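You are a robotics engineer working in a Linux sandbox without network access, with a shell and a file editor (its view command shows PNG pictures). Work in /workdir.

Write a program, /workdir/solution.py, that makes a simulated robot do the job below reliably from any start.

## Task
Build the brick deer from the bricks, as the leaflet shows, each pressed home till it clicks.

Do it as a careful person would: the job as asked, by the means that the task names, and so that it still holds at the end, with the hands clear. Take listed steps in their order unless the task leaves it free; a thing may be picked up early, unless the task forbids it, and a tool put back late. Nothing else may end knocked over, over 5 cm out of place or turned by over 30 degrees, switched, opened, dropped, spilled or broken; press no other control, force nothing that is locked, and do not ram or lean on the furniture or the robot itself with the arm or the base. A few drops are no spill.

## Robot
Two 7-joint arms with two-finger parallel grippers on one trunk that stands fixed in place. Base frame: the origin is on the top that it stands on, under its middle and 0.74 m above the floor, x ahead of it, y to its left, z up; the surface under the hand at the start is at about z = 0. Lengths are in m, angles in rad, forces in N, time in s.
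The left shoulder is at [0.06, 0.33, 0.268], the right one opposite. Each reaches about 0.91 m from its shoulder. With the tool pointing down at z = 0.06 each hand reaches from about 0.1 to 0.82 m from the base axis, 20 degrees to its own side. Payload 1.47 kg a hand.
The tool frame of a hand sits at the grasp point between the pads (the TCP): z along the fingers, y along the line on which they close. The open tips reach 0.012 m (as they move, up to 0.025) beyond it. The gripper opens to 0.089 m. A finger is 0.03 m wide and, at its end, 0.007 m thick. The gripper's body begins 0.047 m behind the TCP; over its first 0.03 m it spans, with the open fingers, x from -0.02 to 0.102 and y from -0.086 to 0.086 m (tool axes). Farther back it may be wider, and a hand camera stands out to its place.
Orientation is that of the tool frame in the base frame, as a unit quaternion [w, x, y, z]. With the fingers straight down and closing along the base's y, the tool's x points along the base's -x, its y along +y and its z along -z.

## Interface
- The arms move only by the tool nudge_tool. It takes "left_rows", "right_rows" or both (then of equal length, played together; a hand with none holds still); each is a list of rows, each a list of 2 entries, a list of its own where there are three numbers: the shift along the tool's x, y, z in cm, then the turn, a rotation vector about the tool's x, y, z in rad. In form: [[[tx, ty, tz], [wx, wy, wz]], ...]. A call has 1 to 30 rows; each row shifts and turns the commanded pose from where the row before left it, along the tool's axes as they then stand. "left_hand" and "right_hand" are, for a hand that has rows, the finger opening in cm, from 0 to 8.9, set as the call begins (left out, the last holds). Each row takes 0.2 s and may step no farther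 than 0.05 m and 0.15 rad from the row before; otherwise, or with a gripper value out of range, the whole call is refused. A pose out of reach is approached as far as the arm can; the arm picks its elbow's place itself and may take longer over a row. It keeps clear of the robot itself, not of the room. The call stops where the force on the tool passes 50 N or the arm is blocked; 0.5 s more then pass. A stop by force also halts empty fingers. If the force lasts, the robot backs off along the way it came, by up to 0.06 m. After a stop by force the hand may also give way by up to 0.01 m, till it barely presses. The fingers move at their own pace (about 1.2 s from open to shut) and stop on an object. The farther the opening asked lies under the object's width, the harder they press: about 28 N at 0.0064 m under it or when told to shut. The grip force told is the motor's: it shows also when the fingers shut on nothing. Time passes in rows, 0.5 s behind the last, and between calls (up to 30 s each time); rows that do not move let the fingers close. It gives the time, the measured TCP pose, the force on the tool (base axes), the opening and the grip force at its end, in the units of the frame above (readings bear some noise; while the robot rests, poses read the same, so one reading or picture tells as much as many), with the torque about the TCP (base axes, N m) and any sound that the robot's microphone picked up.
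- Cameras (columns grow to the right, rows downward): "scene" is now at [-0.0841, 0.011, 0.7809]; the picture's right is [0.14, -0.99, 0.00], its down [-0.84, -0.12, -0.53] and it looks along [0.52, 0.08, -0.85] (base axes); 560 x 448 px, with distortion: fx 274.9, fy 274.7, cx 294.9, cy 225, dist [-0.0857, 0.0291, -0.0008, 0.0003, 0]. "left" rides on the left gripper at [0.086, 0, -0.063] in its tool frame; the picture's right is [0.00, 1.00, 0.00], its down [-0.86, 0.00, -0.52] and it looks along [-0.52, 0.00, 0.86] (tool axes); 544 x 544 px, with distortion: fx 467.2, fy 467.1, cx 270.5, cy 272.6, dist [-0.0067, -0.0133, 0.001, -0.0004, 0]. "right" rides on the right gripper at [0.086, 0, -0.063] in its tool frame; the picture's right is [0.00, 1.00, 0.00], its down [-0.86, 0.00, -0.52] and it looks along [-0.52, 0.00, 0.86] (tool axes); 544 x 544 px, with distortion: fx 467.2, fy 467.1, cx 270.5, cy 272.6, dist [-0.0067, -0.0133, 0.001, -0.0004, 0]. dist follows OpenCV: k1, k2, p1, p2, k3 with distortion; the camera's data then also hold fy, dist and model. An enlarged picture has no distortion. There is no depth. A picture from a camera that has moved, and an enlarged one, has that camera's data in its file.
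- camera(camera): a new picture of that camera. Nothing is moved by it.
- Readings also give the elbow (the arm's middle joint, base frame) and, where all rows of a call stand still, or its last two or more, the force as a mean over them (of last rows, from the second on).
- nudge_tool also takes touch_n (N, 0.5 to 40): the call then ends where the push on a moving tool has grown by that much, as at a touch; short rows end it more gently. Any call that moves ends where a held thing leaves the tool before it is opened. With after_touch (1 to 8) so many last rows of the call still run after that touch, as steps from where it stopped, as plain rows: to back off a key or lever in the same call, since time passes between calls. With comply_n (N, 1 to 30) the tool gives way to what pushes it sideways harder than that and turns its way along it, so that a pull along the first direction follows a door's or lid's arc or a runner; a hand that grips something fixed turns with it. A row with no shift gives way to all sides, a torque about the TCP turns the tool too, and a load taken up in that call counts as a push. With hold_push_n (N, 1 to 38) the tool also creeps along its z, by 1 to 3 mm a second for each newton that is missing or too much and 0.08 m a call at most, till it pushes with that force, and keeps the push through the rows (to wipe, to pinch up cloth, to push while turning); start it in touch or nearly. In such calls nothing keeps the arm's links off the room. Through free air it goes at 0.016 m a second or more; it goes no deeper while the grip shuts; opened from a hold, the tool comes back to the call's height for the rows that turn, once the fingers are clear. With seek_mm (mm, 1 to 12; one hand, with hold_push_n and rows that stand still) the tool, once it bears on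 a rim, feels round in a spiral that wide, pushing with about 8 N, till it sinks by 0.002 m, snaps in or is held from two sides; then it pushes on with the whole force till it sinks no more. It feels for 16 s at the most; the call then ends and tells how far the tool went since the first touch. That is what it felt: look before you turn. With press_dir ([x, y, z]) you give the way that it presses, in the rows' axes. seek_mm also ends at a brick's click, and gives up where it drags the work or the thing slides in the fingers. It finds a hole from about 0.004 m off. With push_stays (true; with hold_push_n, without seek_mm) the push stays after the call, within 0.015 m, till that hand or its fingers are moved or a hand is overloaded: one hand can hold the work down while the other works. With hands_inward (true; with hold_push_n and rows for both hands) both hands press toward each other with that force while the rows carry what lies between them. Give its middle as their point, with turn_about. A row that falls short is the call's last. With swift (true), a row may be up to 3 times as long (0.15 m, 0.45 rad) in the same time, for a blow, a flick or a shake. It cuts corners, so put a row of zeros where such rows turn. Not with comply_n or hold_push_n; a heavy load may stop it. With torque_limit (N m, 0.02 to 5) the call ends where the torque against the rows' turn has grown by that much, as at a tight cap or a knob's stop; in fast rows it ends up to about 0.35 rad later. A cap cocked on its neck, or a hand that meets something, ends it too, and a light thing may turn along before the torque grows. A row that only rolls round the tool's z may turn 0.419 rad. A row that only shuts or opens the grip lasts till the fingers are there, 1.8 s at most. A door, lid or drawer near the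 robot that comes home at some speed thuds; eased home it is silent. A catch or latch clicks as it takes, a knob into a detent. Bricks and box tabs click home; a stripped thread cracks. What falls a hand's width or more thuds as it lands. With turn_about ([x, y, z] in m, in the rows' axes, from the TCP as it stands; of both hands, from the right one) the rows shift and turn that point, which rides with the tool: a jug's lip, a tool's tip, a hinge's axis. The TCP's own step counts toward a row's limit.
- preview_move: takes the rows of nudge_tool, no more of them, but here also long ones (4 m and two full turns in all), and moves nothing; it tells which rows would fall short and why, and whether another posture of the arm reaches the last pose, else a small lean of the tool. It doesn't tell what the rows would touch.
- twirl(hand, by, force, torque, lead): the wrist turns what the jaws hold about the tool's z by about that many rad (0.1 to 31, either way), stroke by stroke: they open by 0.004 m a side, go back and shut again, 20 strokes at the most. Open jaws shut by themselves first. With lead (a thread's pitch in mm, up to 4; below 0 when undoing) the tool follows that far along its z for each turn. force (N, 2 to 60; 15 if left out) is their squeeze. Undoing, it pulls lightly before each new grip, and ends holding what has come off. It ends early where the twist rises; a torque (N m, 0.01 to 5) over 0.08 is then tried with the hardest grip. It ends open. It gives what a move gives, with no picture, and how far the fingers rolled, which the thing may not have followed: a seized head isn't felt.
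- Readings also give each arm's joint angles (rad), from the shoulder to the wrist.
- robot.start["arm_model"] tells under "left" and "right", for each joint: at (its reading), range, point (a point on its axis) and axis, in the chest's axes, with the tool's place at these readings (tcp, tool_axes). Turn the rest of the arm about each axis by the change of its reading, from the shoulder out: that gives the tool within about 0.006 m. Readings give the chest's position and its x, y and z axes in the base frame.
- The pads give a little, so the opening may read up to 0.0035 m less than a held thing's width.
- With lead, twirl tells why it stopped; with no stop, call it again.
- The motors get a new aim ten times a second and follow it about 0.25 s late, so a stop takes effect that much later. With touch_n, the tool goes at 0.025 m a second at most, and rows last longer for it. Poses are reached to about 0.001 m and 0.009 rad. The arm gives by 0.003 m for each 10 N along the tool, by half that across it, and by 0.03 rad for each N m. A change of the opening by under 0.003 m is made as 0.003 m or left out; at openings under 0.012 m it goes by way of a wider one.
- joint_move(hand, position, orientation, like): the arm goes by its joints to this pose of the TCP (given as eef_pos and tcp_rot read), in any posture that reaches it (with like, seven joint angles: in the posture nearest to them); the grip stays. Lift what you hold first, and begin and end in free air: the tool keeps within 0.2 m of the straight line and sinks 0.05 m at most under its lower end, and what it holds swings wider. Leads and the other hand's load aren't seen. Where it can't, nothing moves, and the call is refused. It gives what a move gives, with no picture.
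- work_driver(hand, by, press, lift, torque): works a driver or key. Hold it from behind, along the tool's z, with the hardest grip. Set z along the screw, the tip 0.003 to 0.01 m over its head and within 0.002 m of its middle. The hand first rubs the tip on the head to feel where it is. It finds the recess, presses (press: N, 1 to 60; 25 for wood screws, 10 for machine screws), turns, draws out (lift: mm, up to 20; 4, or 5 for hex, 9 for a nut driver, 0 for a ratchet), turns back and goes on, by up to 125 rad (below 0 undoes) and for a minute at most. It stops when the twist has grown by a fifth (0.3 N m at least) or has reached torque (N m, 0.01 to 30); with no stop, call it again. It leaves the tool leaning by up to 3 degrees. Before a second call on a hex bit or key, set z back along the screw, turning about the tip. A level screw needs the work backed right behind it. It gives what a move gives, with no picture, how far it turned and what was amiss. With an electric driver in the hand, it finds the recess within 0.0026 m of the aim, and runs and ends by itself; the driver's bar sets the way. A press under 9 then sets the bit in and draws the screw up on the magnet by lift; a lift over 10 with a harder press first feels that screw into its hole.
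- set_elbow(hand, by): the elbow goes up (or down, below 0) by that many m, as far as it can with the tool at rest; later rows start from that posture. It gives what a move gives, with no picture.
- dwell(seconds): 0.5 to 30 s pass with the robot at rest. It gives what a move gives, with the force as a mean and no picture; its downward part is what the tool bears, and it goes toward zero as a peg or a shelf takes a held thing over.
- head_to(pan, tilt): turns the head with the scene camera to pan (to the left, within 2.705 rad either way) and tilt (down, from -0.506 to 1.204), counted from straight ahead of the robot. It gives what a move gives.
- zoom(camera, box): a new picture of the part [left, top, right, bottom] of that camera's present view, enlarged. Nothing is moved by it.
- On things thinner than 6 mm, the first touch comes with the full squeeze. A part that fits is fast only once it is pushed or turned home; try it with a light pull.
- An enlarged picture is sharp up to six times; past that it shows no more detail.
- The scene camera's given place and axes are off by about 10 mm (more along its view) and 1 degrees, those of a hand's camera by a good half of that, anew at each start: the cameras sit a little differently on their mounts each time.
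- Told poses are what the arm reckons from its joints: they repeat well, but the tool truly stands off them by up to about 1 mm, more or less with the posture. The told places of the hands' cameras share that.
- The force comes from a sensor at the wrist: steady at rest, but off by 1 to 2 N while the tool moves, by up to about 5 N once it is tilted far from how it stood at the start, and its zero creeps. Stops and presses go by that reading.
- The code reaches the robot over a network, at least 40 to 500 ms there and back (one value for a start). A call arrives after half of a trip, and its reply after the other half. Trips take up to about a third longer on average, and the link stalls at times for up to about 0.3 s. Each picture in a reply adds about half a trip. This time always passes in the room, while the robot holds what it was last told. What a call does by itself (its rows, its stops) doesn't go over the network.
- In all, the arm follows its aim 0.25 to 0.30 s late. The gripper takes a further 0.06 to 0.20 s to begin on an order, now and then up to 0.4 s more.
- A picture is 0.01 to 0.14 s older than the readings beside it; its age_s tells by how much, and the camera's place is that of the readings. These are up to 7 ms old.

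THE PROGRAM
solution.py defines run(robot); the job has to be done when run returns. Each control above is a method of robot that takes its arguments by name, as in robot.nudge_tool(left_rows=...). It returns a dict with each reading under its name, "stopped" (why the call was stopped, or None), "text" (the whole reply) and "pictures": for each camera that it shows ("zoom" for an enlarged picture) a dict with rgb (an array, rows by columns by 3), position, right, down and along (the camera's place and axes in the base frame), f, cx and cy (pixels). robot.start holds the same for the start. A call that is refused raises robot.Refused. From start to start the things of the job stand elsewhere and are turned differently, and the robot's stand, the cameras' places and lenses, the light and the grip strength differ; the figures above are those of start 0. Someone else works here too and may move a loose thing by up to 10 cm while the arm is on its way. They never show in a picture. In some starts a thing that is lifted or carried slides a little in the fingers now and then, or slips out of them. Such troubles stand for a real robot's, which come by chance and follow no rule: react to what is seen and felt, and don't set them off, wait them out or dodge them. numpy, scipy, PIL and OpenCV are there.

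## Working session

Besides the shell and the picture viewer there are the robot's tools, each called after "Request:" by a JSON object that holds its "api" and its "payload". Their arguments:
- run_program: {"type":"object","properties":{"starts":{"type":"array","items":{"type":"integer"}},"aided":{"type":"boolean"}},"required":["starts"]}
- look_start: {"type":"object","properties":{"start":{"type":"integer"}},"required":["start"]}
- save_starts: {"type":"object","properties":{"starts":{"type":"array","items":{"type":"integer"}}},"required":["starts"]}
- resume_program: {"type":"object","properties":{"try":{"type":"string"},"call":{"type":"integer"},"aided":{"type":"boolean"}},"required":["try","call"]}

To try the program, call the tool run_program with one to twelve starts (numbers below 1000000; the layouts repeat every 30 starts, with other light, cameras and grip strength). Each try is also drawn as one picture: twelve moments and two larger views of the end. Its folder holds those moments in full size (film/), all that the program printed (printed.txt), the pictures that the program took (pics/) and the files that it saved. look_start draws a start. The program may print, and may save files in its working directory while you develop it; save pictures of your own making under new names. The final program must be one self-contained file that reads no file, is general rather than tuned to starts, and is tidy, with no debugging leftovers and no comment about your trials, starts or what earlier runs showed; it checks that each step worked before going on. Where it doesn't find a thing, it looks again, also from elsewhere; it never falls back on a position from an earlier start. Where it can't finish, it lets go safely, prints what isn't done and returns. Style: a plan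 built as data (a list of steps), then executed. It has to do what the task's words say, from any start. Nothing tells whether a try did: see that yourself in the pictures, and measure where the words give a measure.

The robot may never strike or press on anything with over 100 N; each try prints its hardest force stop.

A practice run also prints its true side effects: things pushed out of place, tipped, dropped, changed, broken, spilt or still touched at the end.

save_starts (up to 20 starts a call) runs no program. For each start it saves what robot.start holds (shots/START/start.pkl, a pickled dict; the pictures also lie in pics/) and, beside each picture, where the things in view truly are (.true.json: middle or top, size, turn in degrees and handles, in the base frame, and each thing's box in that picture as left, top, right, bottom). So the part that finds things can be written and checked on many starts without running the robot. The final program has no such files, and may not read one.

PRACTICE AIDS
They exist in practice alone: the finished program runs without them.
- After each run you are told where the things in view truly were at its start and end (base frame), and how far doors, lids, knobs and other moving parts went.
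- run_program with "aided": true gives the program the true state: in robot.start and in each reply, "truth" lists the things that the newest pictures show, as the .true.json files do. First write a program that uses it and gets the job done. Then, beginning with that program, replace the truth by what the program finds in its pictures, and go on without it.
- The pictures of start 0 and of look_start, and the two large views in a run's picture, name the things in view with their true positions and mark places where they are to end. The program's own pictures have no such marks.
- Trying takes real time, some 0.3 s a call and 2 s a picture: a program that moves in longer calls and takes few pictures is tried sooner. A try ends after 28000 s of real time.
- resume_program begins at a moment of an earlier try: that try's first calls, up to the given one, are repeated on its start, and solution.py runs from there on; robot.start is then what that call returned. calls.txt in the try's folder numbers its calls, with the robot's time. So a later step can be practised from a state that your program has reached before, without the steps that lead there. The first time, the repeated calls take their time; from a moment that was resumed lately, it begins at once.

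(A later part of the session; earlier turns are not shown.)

```bash
cd /workdir && ls && cat build.sh && wc -l src/*.py
```

```text
an.py
build.sh
dev.py
devlog.py
drops.py
dv.py
e1.py
e2.py
e3.py
e_drop.py
e_over.py
e_post.py
e_probe.py
e_slip.py
e_swing.py
ed.py
exp_common.py
held.py
keep_023.py
kin0.py
last.sh
lg.sh
mktruth.py
mont.py
ovl.py
pics
post1.py
post2.py
post3.py
post4.py
pr.py
rp.py
runs
shots
solution.py
src
src_025
src_026
src_028
src_030
st.py
start0
t1.py
t10.py
t11.py
t12.py
t13.py
t14.py
t15.py
t16.py
t17.py
t18.py
t19.py
t2.py
t20.py
t21.py
t22.py
t23.py
t24.py
t25.py
t26.py
t27.py
t28.py
t29.py
t3.py
t30.py
t31.py
t32.py
t33.py
t34.py
t35.py
t36.py
t37.py
t38.py
t4.py
t5.py
t6.py
t7.py
t8.py
t9.py
tab.py
tri.py
truth_data.py
unused.py
#!/bin/bash
# [FINAL=1] build.sh [extra files appended for experiments]
cd /workdir; python3 - "$@" <<'P'
import glob,sys,os
text='\n\n'.join(open(f).read().rstrip('\n')+'\n' for f in sorted(glob.glob('src/*.py')))
if os.environ.get('FINAL'):
    text=''.join(l for l in text.splitlines(True) if not l.rstrip().endswith('#dev'))
else:
    text+='\n\n'+open('devlog.py').read()
open('dev.py','w').write(text)
for f in sys.argv[1:]: text+='\n\n'+open(f).read()
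open('solution.py','w').write(text)
P
    83 src/10_base.py
    34 src/15_plan.py
   179 src/20_solids.py
   216 src/30_vision.py
   311 src/40_arms.py
   111 src/45_rig.py
   129 src/50_room.py
   217 src/55_bricks.py
   134 src/60_table.py
   344 src/65_lookout.py
   245 src/70_moves.py
   472 src/80_builder.py
  2475 total
```

```bash
cd /workdir && cat src/10_base.py src/15_plan.py src/40_arms.py src/45_rig.py src/50_room.py
```

```text
"""Builds the brick deer of the leaflet on its base plate."""

import itertools
import re
from collections import Counter, namedtuple
from contextlib import contextmanager

import cv2
import numpy as np
from scipy.ndimage import binary_fill_holes
from scipy.optimize import least_squares
from scipy.sparse.csgraph import dijkstra
from scipy.spatial.transform import Rotation

PITCH = 0.016
BRICK = 0.0192
PLATE = 0.0064
STUD_HEIGHT = 0.00415
STUD_RADIUS = 0.0046
BORE_RADIUS = 0.00292
PLAY = 0.00025
SLOPE_LIP = 0.004
WALL = 0.003
TUBE_RADII, PIN_RADII = (0.0048, 0.0065), (0.0033,)
BASE_TOP = PLATE + STUD_HEIGHT

CHANCE = np.random.default_rng(0)


# ---------------------------------------------------------------- poses

def pose(position=(0, 0, 0), turn=(0, 0, 0)):
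    """A 4x4 pose from a position and a rotation vector."""
    result = np.eye(4)
    result[:3, :3] = cv2.Rodrigues(np.array(turn, float))[0]
    result[:3, 3] = position
    return result


def flat(x, y, yaw, z=0.0):
    return pose((x, y, z), (0, 0, yaw))


def inverse(frame):
    result = np.eye(4)
    result[:3, :3] = frame[:3, :3].T
    result[:3, 3] = -frame[:3, :3].T @ frame[:3, 3]
    return result


def apply(frame, points):
    return np.asarray(points) @ frame[:3, :3].T + frame[:3, 3]


def turn_of(frame):
    return Rotation.from_matrix(frame[..., :3, :3]).as_rotvec()


def yaw_of(frame):
    return np.arctan2(frame[1, 0], frame[0, 0])


def levelled(frame):
    return flat(frame[0, 3], frame[1, 3], yaw_of(frame))


def raised(frame, height):
    return pose((0, 0, height)) @ frame


def gap(first, second):
    """Distance and angle between two poses."""
    step = inverse(first) @ second
    return np.linalg.norm(step[:3, 3]), np.linalg.norm(turn_of(step))


def unit(vectors):
    return vectors / np.maximum(np.linalg.norm(vectors, axis=-1, keepdims=True), 1e-12)


def nearest(frames, frame):
    """The one of these poses that is turned least against a given one."""
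    return max(frames, key=lambda other: (other[:3, :3] * frame[:3, :3]).sum())
# ---------------------------------------------------------------- the plan

# The leaflet's steps: the brick, its middle on the base plate (in studs; x runs from the tail to the head),
# the height of its underside (in plates), whether it lies crosswise, and how many studs it is pressed onto.
Step = namedtuple("Step", "name kind x y level crosswise studs")
PLAN = [
    Step("hind hoof", "black 2x2", -2, 0, 1, False, 4),
    Step("front hoof", "black 2x2", 2, 0, 1, False, 4),
    Step("hind leg", "brown 2x2", -2, 0, 4, False, 4),
    Step("front leg", "brown 2x2", 2, 0, 4, False, 4),
    Step("body", "brown 2x6", 0, 0, 7, False, 8),
    Step("tail", "white slope", -2, 0, 10, False, 4),
    Step("chest", "white 2x2", 2, 0, 10, False, 4),
    Step("neck", "brown 2x2", 2, 0, 13, False, 4),
    Step("head", "brown 2x3", 2.5, 0, 16, False, 4),
    Step("brow", "brown 2x4 plate", 2, 0, 19, True, 4),
    Step("right antler's stem", "beige 1x2", 2, -1.5, 20, False, 2),
    Step("left antler's stem", "beige 1x2", 2, 1.5, 20, False, 2),
    Step("right antler's top", "beige 1x4 plate", 2, -1.5, 23, False, 2),
    Step("left antler's top", "beige 1x4 plate", 2, 1.5, 23, False, 2),
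]

# If a joint was heard to come apart, the finished deer is pressed once more from the top: the step whose brick
# is pressed, the spot (as above), the force, and the fingers' opening (one finger on each antler).
Firming = namedtuple("Firming", "step x y level force opening")
FIRMINGS = [
    Firming(PLAN[5], -2.5, 0, 13, 20, 0.0),
    Firming(PLAN[13], 2, 0, 24, 25, 0.041),
]


def seat_of(step):
    """Where a step's brick belongs, in the base plate's frame."""
    return flat(step.x * PITCH, step.y * PITCH, step.crosswise * np.pi / 2, step.level * PLATE)
# ---------------------------------------------------------------- the arms

# Balls that cover an upright arm: link, then x, y (towards the other arm) and z from the shoulder, and radius.
LINK_BALLS = np.array([
    (0, 0, 0, -0.265, 0.06), (0, 0, 0, -0.2, 0.05), (0, 0, 0, -0.14, 0.05), (0, 0, 0, -0.07, 0.05),
    (0, 0, 0, 0, 0.055), (1, 0, 0.075, 0, 0.052), (1, 0, 0.08, 0.06, 0.048), (1, 0, 0.075, 0.135, 0.05),
    (1, 0, 0, 0.135, 0.052), (1, 0, 0, 0.19, 0.048), (2, 0.02, 0, 0.245, 0.05), (2, 0.0525, 0, 0.293, 0.052),
    (3, 0.0525, -0.072, 0.293, 0.048), (3, 0.015, -0.072, 0.345, 0.045), (3, -0.025, -0.07, 0.4, 0.047),
    (3, -0.025, 0, 0.41, 0.045), (3, -0.025, 0, 0.47, 0.042), (4, -0.025, -0.005, 0.52, 0.042),
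    (4, -0.025, -0.045, 0.575, 0.038), (4, -0.025, -0.055, 0.6355, 0.04), (5, -0.025, 0, 0.6355, 0.043),
    (5, -0.065, 0, 0.635, 0.043), (5, -0.101, 0, 0.63, 0.045), (5, -0.101, 0, 0.69, 0.042)])
TRUNK_BALLS = slice(0, 10)
OUTER_BALLS = slice(19, None)
SWIVELS = (0.0, -0.35, 0.35, -0.7, 0.7, -1.1, 1.1)
WRIST_REACH = 0.725
BENT_WRIST = 0.4
JOINT_STIFFNESS = np.array((1500, 1500, 1000, 1000, 1000, 800, 800))
PARKED = (-0.04, -0.42, 0.3, 1.28, 0.14, 2.2)


def downward(point, yaw, lean=0.0):
    """A tool pose with the fingers down and the camera towards yaw; lean tips the fingers to the camera's side."""
    return flat(point[0], point[1], yaw, point[2]) @ pose(turn=(np.pi, 0, 0)) @ pose(turn=(0, lean, 0))


def hand_balls(opening):
    """Balls (x, y, z, radius in the tool frame) that cover the gripper, its fingers and its camera."""
    half, tip = opening / 2, finger_reach(opening)
    balls = [(0, 0, -0.14, 0.044), (0.003, 0, -0.07, 0.026), (-0.04, 0, -0.115, 0.018),
             (0.086, 0, -0.08, 0.024), (0.048, 0, -0.084, 0.024), (0.055, 0, -0.118, 0.023)]
    for side in (-1, 1):
        balls += [(0, side * 0.016, -0.105, 0.038), (0.003, side * 0.034, -0.072, 0.026), (-0.045, side * 0.008, -0.093, 0.013),
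                  (0, side * (0.034 + 0.72 * half), tip - 0.074, 0.022), (0, side * (half + 0.014), tip - 0.048, 0.016),
                  (0, side * (half + 0.008), tip - 0.03, 0.008), (0, side * (half + 0.007), tip - 0.019, 0.007)]
        balls += [(x, side * (half + 0.004), tip - back, 0.004)
                  for x in (-0.011, -0.004, 0.004, 0.011) for back in (0.004, 0.012, 0.022)]
    return np.array(balls)


def solid_balls(body):
    """Balls that fill a brick."""
    radius = min(body.solid.size.min(), PITCH) / 2
    spans = [np.linspace(low + radius, high - radius, int(round((high - low) / PITCH + 0.1)) or 1)
             for low, high in zip(body.solid.low, body.solid.high)]
    centres = apply(body.pose, list(itertools.product(*spans)))
    return np.c_[centres, np.full(len(centres), radius + 0.003)]


class Arm:
    """Kinematics of one arm, for many postures at once, and what is known of its state."""

    def __init__(self, name, start):
        model, chest = start["arm_model"][name], np.array(start["chest position"])
        self.name = name
        self.side = 1 if name == "left" else -1
        self.axes, self.points = unit(np.array(model["axis"])), np.array(model["point"]) + chest
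        upright = self.frames(-np.array([model["at"]]))[0]
        self.axes = np.einsum("nij,nj->ni", upright[:, :3, :3], self.axes)
        self.points = np.einsum("nij,nj->ni", upright[:, :3, :3], self.points) + upright[:, :3, 3]
        tool = pose(np.array(model["tcp"]) + chest)
        tool[:3, :3] = Rotation.from_matrix(np.transpose(model["tool_axes"])).as_matrix()
        self.tip = upright[-1] @ tool
        self.shoulder = self.points[0]
        self.limits = np.array(model["range"]) + np.outer((0.08, 0.08, 0.08, 0.05, 0.08, 0.08, 0.15), (1, -1))
        self.limits[3, 0] = 0.56
        self.read(start)
        self.lens = start["pictures"][name]
        self.mount = inverse(self.tool) @ told_pose(self.lens)
        self.correction = np.eye(4)
        self.tint = np.ones(3)
        self.ordered = np.zeros(6)
        self.held = None
        self.unrest, self.shunned, self.bumps, self.trail = 0.0, [], [], []

    def read(self, reply):
        w, x, y, z = reply[self.name + "_tcp_rot"]
        self.tool = pose(reply[self.name + "_eef_pos"], Rotation.from_quat((x, y, z, w)).as_rotvec())
        self.joints = np.array(reply[self.name + "_joint angles"])
        self.opening = float(np.clip(reply[self.name + "_gripper_width"], 0, 0.089))
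        self.force = np.array(reply[self.name + "_wrist_force"])

    def lead(self):
        """How far the small shifts that were ordered have run ahead of the tool, but for a constant."""
        return self.ordered - np.r_[self.tool[:3, 3], 0, 0, 0]

    def frames(self, joints):
        result = np.zeros((len(joints), 7, 4, 4))
        result[..., 3, 3] = 1
        skew = np.cross(np.eye(3)[None], self.axes[:, None])
        sine, cosine = np.sin(joints)[..., None, None], np.cos(joints)[..., None, None]
        result[..., :3, :3] = np.eye(3) + sine * skew + (1 - cosine) * (skew @ skew)
        result[..., :3, 3] = self.points - np.einsum("nkij,kj->nki", result[..., :3, :3], self.points)
        for i in range(1, 7):
            result[:, i] = result[:, i - 1] @ result[:, i]
        return result

    def tools(self, joints):
        return self.frames(joints)[:, -1] @ self.tip

    def rates(self, frames):
        """How the tool shifts and turns with each joint."""
        axes = np.einsum("nkij,kj->nki", frames[..., :3, :3], self.axes)
        points = np.einsum("nkij,kj->nki", frames[..., :3, :3], self.points) + frames[..., :3, 3]
        return np.concatenate([np.cross(axes, (frames[:, -1:] @ self.tip)[..., :3, 3] - points), axes], 2)

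    def give(self, force):
        """The shift and turn by which the tool gives way to a force."""
        rates = self.rates(self.frames(self.joints[None]))[0]
        return (rates[:, :3] @ force / JOINT_STIFFNESS) @ rates

    def converge(self, joints, goals, rounds, keep_swivel=False):
        """Steps towards the goals with the least joint motion, as the robot does; also tells which arrived."""
        for count in range(rounds + 1):
            frames = self.frames(joints)
            tools = frames[:, -1] @ self.tip
            twist = goals[:, :3, :3] @ tools[:, :3, :3].transpose(0, 2, 1)
            error = np.c_[goals[:, :3, 3] - tools[:, :3, 3], 0.3 * turn_of(twist)]
            remaining = np.abs(error).max(1)
            if count == rounds or remaining.max() < 1e-5:
                break
            rates = self.rates(frames) * (1, 1, 1, 0.3, 0.3, 0.3)
            if keep_swivel:
                rates[:, 2] = 0
            damping = (1e-6 + 0.02 * np.minimum(remaining, 0.1))[:, None, None] * np.eye(6)
            step = (rates @ np.linalg.solve(rates.transpose(0, 2, 1) @ rates + damping, error[..., None]))[..., 0]
            joints = joints + step * np.minimum(1, 0.5 / np.maximum(np.abs(step).max(1, keepdims=True), 1e-9))
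            joints[:, :6] = np.clip(joints[:, :6], *self.limits[:6].T)
        return joints, (remaining < 3e-4) & (np.abs(joints[:, 6]) < self.limits[6, 1])

    def wrists(self, goals):
        return goals[:, :3, 3] - 0.247 * goals[:, :3, 2] - self.shoulder

    def postures(self, goals, swivels=SWIVELS):
        """Elbow-up postures that reach the goals, and the goal that each belongs to."""
        goals = np.array(goals).reshape(-1, 4, 4)
        wrists = self.wrists(goals)
        which = np.repeat(np.flatnonzero(np.linalg.norm(wrists, axis=1) < WRIST_REACH), len(swivels))
        if not len(which):
            return np.zeros((0, 7)), which
        joints = np.tile((0.0, 0.1, 0.0, 1.9, 0.0, 1.0, 0.0), (len(which), 1))
        joints[:, 2] = np.resize(swivels, len(which))
        joints[:, 0] = np.arctan2(wrists[which, 1], wrists[which, 0]) * self.axes[0, 2] - joints[:, 2]
        rest = self.tools(joints)[:, :3, :3].transpose(0, 2, 1) @ goals[which, :3, :3]
        joints[:, 6] = np.arctan2(rest[:, 1, 0] - rest[:, 0, 1], rest[:, 0, 0] + rest[:, 1, 1]) * self.axes[6, 2]
        joints, _ = self.converge(joints, goals[which], 22, True)
        joints[:, 6] = (joints[:, 6] + np.pi) % (2 * np.pi) - np.pi
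        joints, arrived = self.converge(joints, goals[which], 0, True)
        return joints[arrived], which[arrived]

    def balls(self, joints, opening, held=None):
        """Centres (postures x balls x 3) and radii of the balls that cover the arm and what it holds."""
        frames = self.frames(joints)
        links = frames[:, LINK_BALLS[:, 0].astype(int)]
        upright = self.shoulder + LINK_BALLS[:, 1:4] * (1, -self.side, 1)
        arm = np.einsum("nkij,kj->nki", links[..., :3, :3], upright) + links[..., :3, 3]
        local = hand_balls(opening) if held is None else np.vstack([hand_balls(opening), solid_balls(held)])
        tools = frames[:, -1] @ self.tip
        hand = local[:, :3] @ tools[:, :3, :3].transpose(0, 2, 1) + tools[:, None, :3, 3]
        return np.concatenate([arm, hand], 1), np.r_[LINK_BALLS[:, 4], local[:, 3]]

    def parked(self):
        return np.r_[PARKED, np.clip(self.joints[6], *self.limits[6])]

    def cover(self, joints, margin):
        centres, radii = self.balls(joints[None], self.opening, self.held)
        return np.c_[centres[0], radii + margin]

    def camera(self, tool):
        return Camera(self.lens, tool @ self.mount @ self.correction)

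    def facing(self, target, distance, yaw, lean):
        """A tool pose from which the hand's camera has the target in the middle of its picture."""
        tool = downward((0, 0, 0), yaw, lean)
        return pose(target - apply(tool @ self.mount, (0, 0, distance))) @ tool

    def contorted(self, joints):
        """Which postures are swung far round, or back beside the trunk; the robot does not keep well to these."""
        hands = self.tools(joints)[:, :2, 3]
        cramped = (hands[:, 0] < 0.02) | (np.linalg.norm(hands - self.shoulder[:2], axis=1) < 0.19)
        return cramped | (joints[:, 0] < -0.9) | (joints[:, 0] > 1.9) | (joints[:, 1] < -1.05)

    def strain(self, joints):
        """How awkward postures are: swivelled, contorted, straight in the wrist, near a joint's end, or shunned.

        After setbacks chance has a share in it, so that the same choice is not made over and over.
        """
        spare = np.minimum(joints - self.limits[:, 0], self.limits[:, 1] - joints)
        return (0.3 * np.abs(joints[:, 2]) + self.contorted(joints) + 4 * np.maximum(0.3 - spare, 0).sum(1)
                + 3 * np.maximum(BENT_WRIST - joints[:, 5], 0) + self.unrest * CHANCE.random(len(joints))
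                + sum(5 * np.exp(-self.effort(joints, posture) ** 2) for posture in self.shunned))

    def effort(self, first, second):
        return np.linalg.norm((second - first) * (1.5, 1.5, 1, 1, 0.6, 0.6, 0.4), axis=-1)


# ---------------------------------------------------------------- keeping clear of things

Box = namedtuple("Box", "pose half margin")

ROOM_LOW, ROOM_HIGH = np.array((-0.36, -0.85, -1.0)), np.array((1.1, 0.85, 0.95))
TRAVEL_CLEARANCE = 0.008


def box_around(body, margin=0.001):
    return Box(body.pose @ pose(body.solid.middle), np.ptp(body.solid.hull, axis=0) / 2, margin)
< truncated lines 323-367 >
...e way."""
        if not len(joints):
            return joints, np.zeros(0)
        starts, room = self.arm.tools(joints), self.clearance(joints)
        shifts = goals[:, :3, 3] - starts[:, :3, 3]
        turns = turn_of(goals[:, :3, :3] @ starts[:, :3, :3].transpose(0, 2, 1))
        steps = int(max(np.linalg.norm(shifts, axis=1).max() / 0.012, np.linalg.norm(turns, axis=1).max() / 0.1)) + 1
        joints = joints.copy()
        for part in np.linspace(0, 1, steps + 1)[1:]:
            going = np.flatnonzero(room > 0)
            if not len(going):
                break
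            between = starts[going].copy()
            between[:, :3, :3] = Rotation.from_rotvec(part * turns[going]).as_matrix() @ between[:, :3, :3]
            between[:, :3, 3] += part * shifts[going]
            joints[going], arrived = self.arm.converge(joints[going], between, 4)
            room[going] = np.where(arrived, np.minimum(room[going], self.clearance(joints[going])), -1)
        return joints, room

    def joins(self, first, second):
        """Whether a straight move of the joints is clear; it may be tight only near a tight end, and no tighter."""
        length = self.arm.effort(first, second)
        path, along = np.linspace(first, second, int(length / 0.03) + 3), np.linspace(0, length, int(length / 0.03) + 3)
        ends = np.minimum(self.clearance(path[[0, -1]]) - 0.001, TRAVEL_CLEARANCE)
        wanted = np.minimum(np.interp(along, (0.3, 1), (ends[0], TRAVEL_CLEARANCE)),
                            np.interp(length - along, (0.3, 1), (ends[1], TRAVEL_CLEARANCE)))
        return (self.clearance(path[2::5]) > wanted[2::5]).all() and (self.clearance(path) > wanted).all()

    def route(self, first, last, attempt):
        """Postures to go through from one posture to another, or None; later attempts go farther round."""
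        if not attempt and self.joins(first, last):
            return [last]
        ends = np.array([first, last])
        nodes = [ends] + self.arm.trail
        for height in (0.04, 0.1, 0.2, 0.3):
            tools = raised(self.arm.tools(ends), height)
            nodes += [self.arm.converge(ends, tools, 12)[0], self.arm.converge(ends, tools, 12, True)[0]]
        blend = first + CHANCE.random((260, 1)) * (last - first)
        spread = CHANCE.normal(size=(260, 7)) * CHANCE.uniform(0.1, 0.7 + 0.2 * attempt, (260, 1))
        strewn = blend + spread * (1, 1, 0.7, 1, 0.5, 1, 1)
        nodes = np.clip(np.vstack(nodes + [strewn[~self.arm.contorted(strewn)]]), *self.arm.limits.T)
        usable = (self.clearance(nodes) > TRAVEL_CLEARANCE + 0.003) & (self.arm.tools(nodes)[:, 2, 2] < -0.3)
        usable &= nodes[:, 5] > min(BENT_WRIST, ends[:, 5].max())
        nodes = np.vstack([ends, nodes[2:][usable[2:]]])
        costs = self.arm.effort(nodes[:, None], nodes[None]) + 0.4 + 0.5 * attempt * CHANCE.random(len(nodes))
        costs[0, 1] = costs[1, 0] = 0
        checked = set()
        for _ in range(250):
            before = dijkstra(costs, indices=0, return_predecessors=True)[1]
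            chain = [1]
            while before[chain[0]] >= 0:
                chain.insert(0, before[chain[0]])
            if chain[0] != 0:
                break
            for a, b in zip(chain, chain[1:]):
                if (a, b) not in checked and not self.joins(nodes[a], nodes[b]):
                    costs[a, b] = costs[b, a] = 0
                    break
                checked.add((a, b))
            else:
                return list(nodes[chain[1:]])
        return None
# ---------------------------------------------------------------- the robot's controls

STILL = [[0.0, 0.0, 0.0], [0.0, 0.0, 0.0]]
WIDE_OPEN = 0.089


class Setback(Exception):
    """Something did not go as planned; the step may be tried again."""


class Refusal(Setback):
    """The robot has refused a call and not moved."""


class BaseMoved(Setback):
    """The base plate has to be found again."""


class Rig:
    """Calls the robot's controls and keeps the arms' state up to date."""

    def __init__(self, robot):
        self.robot = robot
        self.arms = [Arm(name, robot.start) for name in ("left", "right")]
        self.sounds = Counter()
        self.calls = 0  #dev

    def other(self, arm):
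        return self.arms[1 - self.arms.index(arm)]

    def call(self, control, **arguments):
        """Calls a control, and counts the clicks and pops that were heard."""
        try:
            reply = getattr(self.robot, control)(**arguments)
        except self.robot.Refused as refusal:
            raise Refusal(f"{control} was refused: {refusal}") from refusal
        self.calls += 1  #dev
        heard = " ".join(line for line in reply["text"].splitlines() if line.startswith("heard"))
        self.sounds.update(re.findall("click|pop", heard))
        log("   HEARD", self.calls, control, reply.get("stopped"), [line for line in reply["text"].split("\n") if "heard" in line]) if "heard" in reply["text"] or reply.get("stopped") else 0  #dev
        return reply

    def move(self, control, **arguments):
        reply = self.call(control, **arguments)
        for arm in self.arms:
            arm.read(reply)
        return reply

    def play(self, arm, rows, opening=None, **options):
        if opening is not None:
            options[arm.name + "_hand"] = float(np.clip(100 * opening, 0, 100 * WIDE_OPEN))
        return self.move("nudge_tool", **{arm.name + "_rows": rows}, **options)

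    def glide(self, arm, goal, step=0.04, rest=2, **options):
        """Moves the tool in a straight line."""
        distance, angle = gap(arm.tool, goal)
        count = min(int(max(distance / step, angle / 0.12)) + 1, 30 - rest)
        turn = turn_of(inverse(arm.tool) @ goal) / count
        shift = 100 * (goal[:3, 3] - arm.tool[:3, 3]) / count
        rows = [[((arm.tool @ pose(turn=i * turn))[:3, :3].T @ shift).tolist(), turn.tolist()] for i in range(count)]
        return self.play(arm, rows + [STILL] * rest, **options)

    def shift(self, arm, shift, turn=(0, 0, 0), step=0.002, **options):
        """Shifts and turns the tool a little, in the base's axes."""
        goal = pose(turn=turn) @ arm.tool
        goal[:3, 3] = arm.tool[:3, 3] + shift
        arm.ordered = arm.ordered + np.r_[shift, turn]
        return self.glide(arm, goal, step, **options)

    def bear(self, arm, spot, change):
        """Changes the force on the tool while it stays over a spot; the arm would else give way sideways."""
        give = arm.give(change)
        return self.shift(arm, (spot - arm.tool[:3, 3]) * (0.5, 0.5, 0) - give[:3], -give[3:], 0.001)

    def set_fingers(self, arm, opening):
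        return self.play(arm, [STILL] * 2, opening)

    def take_up(self, arm, posture):
        """Goes to a posture by the joints; gives why the arm was stopped, or None."""
        tool = arm.tools(posture[None])[0]
        x, y, z, w = Rotation.from_matrix(tool[:3, :3]).as_quat().tolist()
        return self.move("joint_move", hand=arm.name, position=tool[:3, 3].tolist(), orientation=[w, x, y, z],
                         like=posture.tolist())["stopped"]

    def swing(self, arm, joints):
        """Moves the joints in a straight line, in pieces short enough for the robot to keep to it.

        Tells whether the robot took that way. After a bump the arm goes back the way it came.
        """
        postures = np.linspace(arm.joints, joints, int(np.abs(joints - arm.joints)[:6].max()) + 2)
        for before, posture in zip(postures, postures[1:]):
            try:
                stopped = self.take_up(arm, posture)
            except Refusal:
                log("REFUSED", arm.joints, posture)  #dev
                return False
            if stopped:
                if "left the tool" not in stopped:
                    arm.bumps.append(arm.joints)
                    self.take_up(arm, before)
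                raise Setback(f"the {arm.name} arm was stopped: {stopped}")
        return True

    def picture(self, camera, box=None):
        self.calls += 1; dump(self); self.calls -= 1  #dev
        if box is None:
            return self.call("camera", camera=camera)["pictures"][camera]
        return self.call("zoom", camera=camera, box=list(box))["pictures"]["zoom"]

    def look(self, arm, box=None):
        return View(self.picture(arm.name, box), arm.correction, arm.tint)
# ---------------------------------------------------------------- finding the leaflet, the wall, the cup and the base

# The leaflet's frame stands on the table under its middle, with x towards the wall.
LEAFLET = Solid([(-0.0945, 0), (0.0965, 0), (0.055, 0.263)], 0.416, spacing=0.008)
SHEET = pose((-0.0945, 0, 0), (0, 0.5169, 0))
SHEET_GREENS = [(0.148, 0.218), (0.048, 0.207), (-0.052, 0.205), (-0.149, 0.203), (0.151, 0.117), (-0.037, 0.033),
                (-0.117, 0.055), (-0.15, 0.07), (-0.15, 0.024)]
WALL_BEHIND_LEAFLET = 0.11


def on_sheet(places):
    return apply(SHEET, np.c_[np.zeros(len(places)), places])


def flat_grid(frame, xs, ys, yaws):
    turns = np.array([flat(0, 0, yaw) for yaw in yaws])
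    frames = np.tile(turns, (len(xs) * len(ys), 1, 1))
    frames[:, :2, 3] = np.repeat(list(itertools.product(xs, ys)), len(yaws), 0)
    return frame @ frames


def spread(frames, points):
    return points @ frames[:, :3, :3].transpose(0, 2, 1) + frames[:, None, :3, 3]


def edge_scores(view, frames, points, tangents):
    """How well each placing of an outline lies on the picture's edges, from -1 to 1; hidden parts count as 0."""
    placed = spread(frames, points)
    pixels = view.project(placed)
    strength = view.edge_strength(pixels, view.normals(placed, tangents @ frames[:, :3, :3].transpose(0, 2, 1)))
    return ((strength - 2) / (strength + 2) * view.clear(pixels)).mean(1)


def find_leaflet(view):
    """The leaflet's pose by its print, its green pictures and its border, and its score."""
    grey = view.smooth.mean(2)
    printed = cv2.GaussianBlur(np.minimum(view.slope / (cv2.blur(grey, (9, 9)) + 10), 0.15), (0, 0), 3)
    paper = cv2.GaussianBlur(cv2.dilate(grey, np.ones((3, 3))), (0, 0), 2) / np.median(grey[~view.blocked])
    inked = np.minimum(printed / 0.08, 1) * np.clip(paper, 0, 1) - 0.4
    green = np.clip(cv2.GaussianBlur(np.clip(view.greenness(), 0, 0.1), (0, 0), 2.5) / 0.04, 0, 1)
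    inked, green = (np.float32(layer * ~view.blocked) for layer in (inked, green))
    inside = on_sheet(list(itertools.product(np.linspace(-0.185, 0.185, 8), np.linspace(0.025, 0.27, 5))))
    around = on_sheet([(y, z) for y in np.linspace(-0.2, 0.2, 5) for z in (-0.045, 0.34)]
                      + [(y, z) for y in (-0.25, 0.25) for z in np.linspace(0.02, 0.28, 4)])

    def likeness(frames):
        return (sample(inked, view.project(spread(frames, inside))).mean(1)
                - 0.5 * sample(inked, view.project(spread(frames, around))).mean(1)
                + 0.4 * sample(green, view.project(spread(frames, on_sheet(SHEET_GREENS)))).mean(1))

    frames = flat_grid(np.eye(4), np.arange(-0.2, 0.95, 0.03), np.arange(-0.75, 0.76, 0.03), np.arange(42) * np.pi / 21)
    frames = frames[(unit(frames[:, :3, 3]) * frames[:, :3, 0]).sum(1) > 0.3]
    scores = np.concatenate([likeness(part) for part in np.array_split(frames, 8)])
    return settle_leaflet(view, frames[scores.argmax()], 0.18, likeness)


def settle_leaflet(view, frame, turn, likeness=lambda frames: 0):
    """Searches about a pose for the one whose border lies best on the edges; gives it and its score."""
    for share in (1, 0.25):
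        lines = outline(view, [Body(LEAFLET, np.eye(4))], frame)
        front = np.flatnonzero(np.abs(apply(inverse(SHEET), lines.points)[:, 0]) < 0.002)[::2]
        if len(front) < 10:
            return frame, 0.0
        shifts = share * np.linspace(-0.036, 0.036, 25)
        frames = flat_grid(frame, shifts, shifts, share * np.linspace(-turn, turn, 15))
        scores = likeness(frames) + edge_scores(view, frames, lines.points[front], lines.tangents[front])
        frame = frames[scores.argmax()]
    return frame, scores.max()


def find_wall(view, leaflet):
    """The foot of the wall behind the leaflet; it runs as the table's front edge and its ends do."""
    along = np.linspace(-0.5, 0.5, 60)[:, None]
    front = flat_grid(np.eye(4), np.arange(-0.9, -0.6, 0.003), [0], [0])
    ends = [flat_grid(np.eye(4), [-0.35], side * np.arange(0.48, 0.84, 0.003), [np.pi / 2]) for side in (-1, 1)]

    def straightness(turn):
        return sum(edge_scores(view, leaflet @ flat(0, 0, turn) @ frames, along * (0, length, 0),
                               np.tile((0, 1.0, 0), (len(along), 1))).max()
                   for frames, length in ((front, 1.1), (ends[0], 0.7), (ends[1], 0.7)))

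    turn = max(np.radians(np.arange(-16, 16.1, 0.5)), key=straightness)
    return leaflet @ flat(0, 0, turn) @ pose((WALL_BEHIND_LEAFLET, 0, 0))


def table_tint(view, bare):
    """The camera's colour cast, taken from the grey table."""
    colour = np.median(view.rgb[bare], axis=0) + 1
    return colour / colour.mean()


def find_cups(view, allowed):
    """The places of yellow things that are bigger than a brick."""
    red, green, blue = np.moveaxis(view.smooth, -1, 0)
    yellow = allowed & (green > 2.2 * blue + 10) & (red > green) & (red < 1.6 * green)
    places = [view.ground(blob.mean(0), 0.055) for blob in blobs(yellow, 40)]
    return [flat(x, y, 0) for x, y, _ in places]


def find_base(view, allowed):
    """A rough pose of the green base plate and whether the view shows all of it, or None."""
    green = cv2.morphologyEx(np.uint8(allowed & (view.greenness() > 0.07)), cv2.MORPH_OPEN, np.ones((3, 3)))
    parts = [view.ground(blob, PLATE)[:, :2] for blob in blobs(green, 30)]
    if not parts:
        return None
    points = np.vstack([part for part in parts if np.linalg.norm(part.mean(0) - parts[0].mean(0)) < 0.13])
    (x, y), sides, angle = cv2.minAreaRect(np.float32(1000 * points))
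    if max(sides) < 50:
        return None
    whole = 148 < max(sides) < 180 and 86 < min(sides) < 115
    return flat(x / 1000, y / 1000, np.radians(angle + 90 * (sides[1] > sides[0]))), whole


def mount_correction(sightings, frame):
    """How a hand's camera sits off its told place, from the told poses and the base as seen from each of them.

    Also gives the base's pose, and the worst misfit in units of what is to be expected.
    """

    def errors(values):
        correction, base = pose(values[:3], values[3:6]), frame @ flat(*values[6:])
        result = [values[:3] / (0.007, 0.007, 0.012), values[3:6] / 0.012]
        for told, seen in sightings:
            off = inverse(base) @ told @ correction @ seen
            result += [off[:3, 3] / 0.001, turn_of(off) / 0.005]
        return np.concatenate(result)

    solved = least_squares(errors, np.zeros(9), x_scale=0.01)
    return pose(solved.x[:3], solved.x[3:6]), frame @ flat(*solved.x[6:]), np.abs(solved.fun[6:]).max()
```

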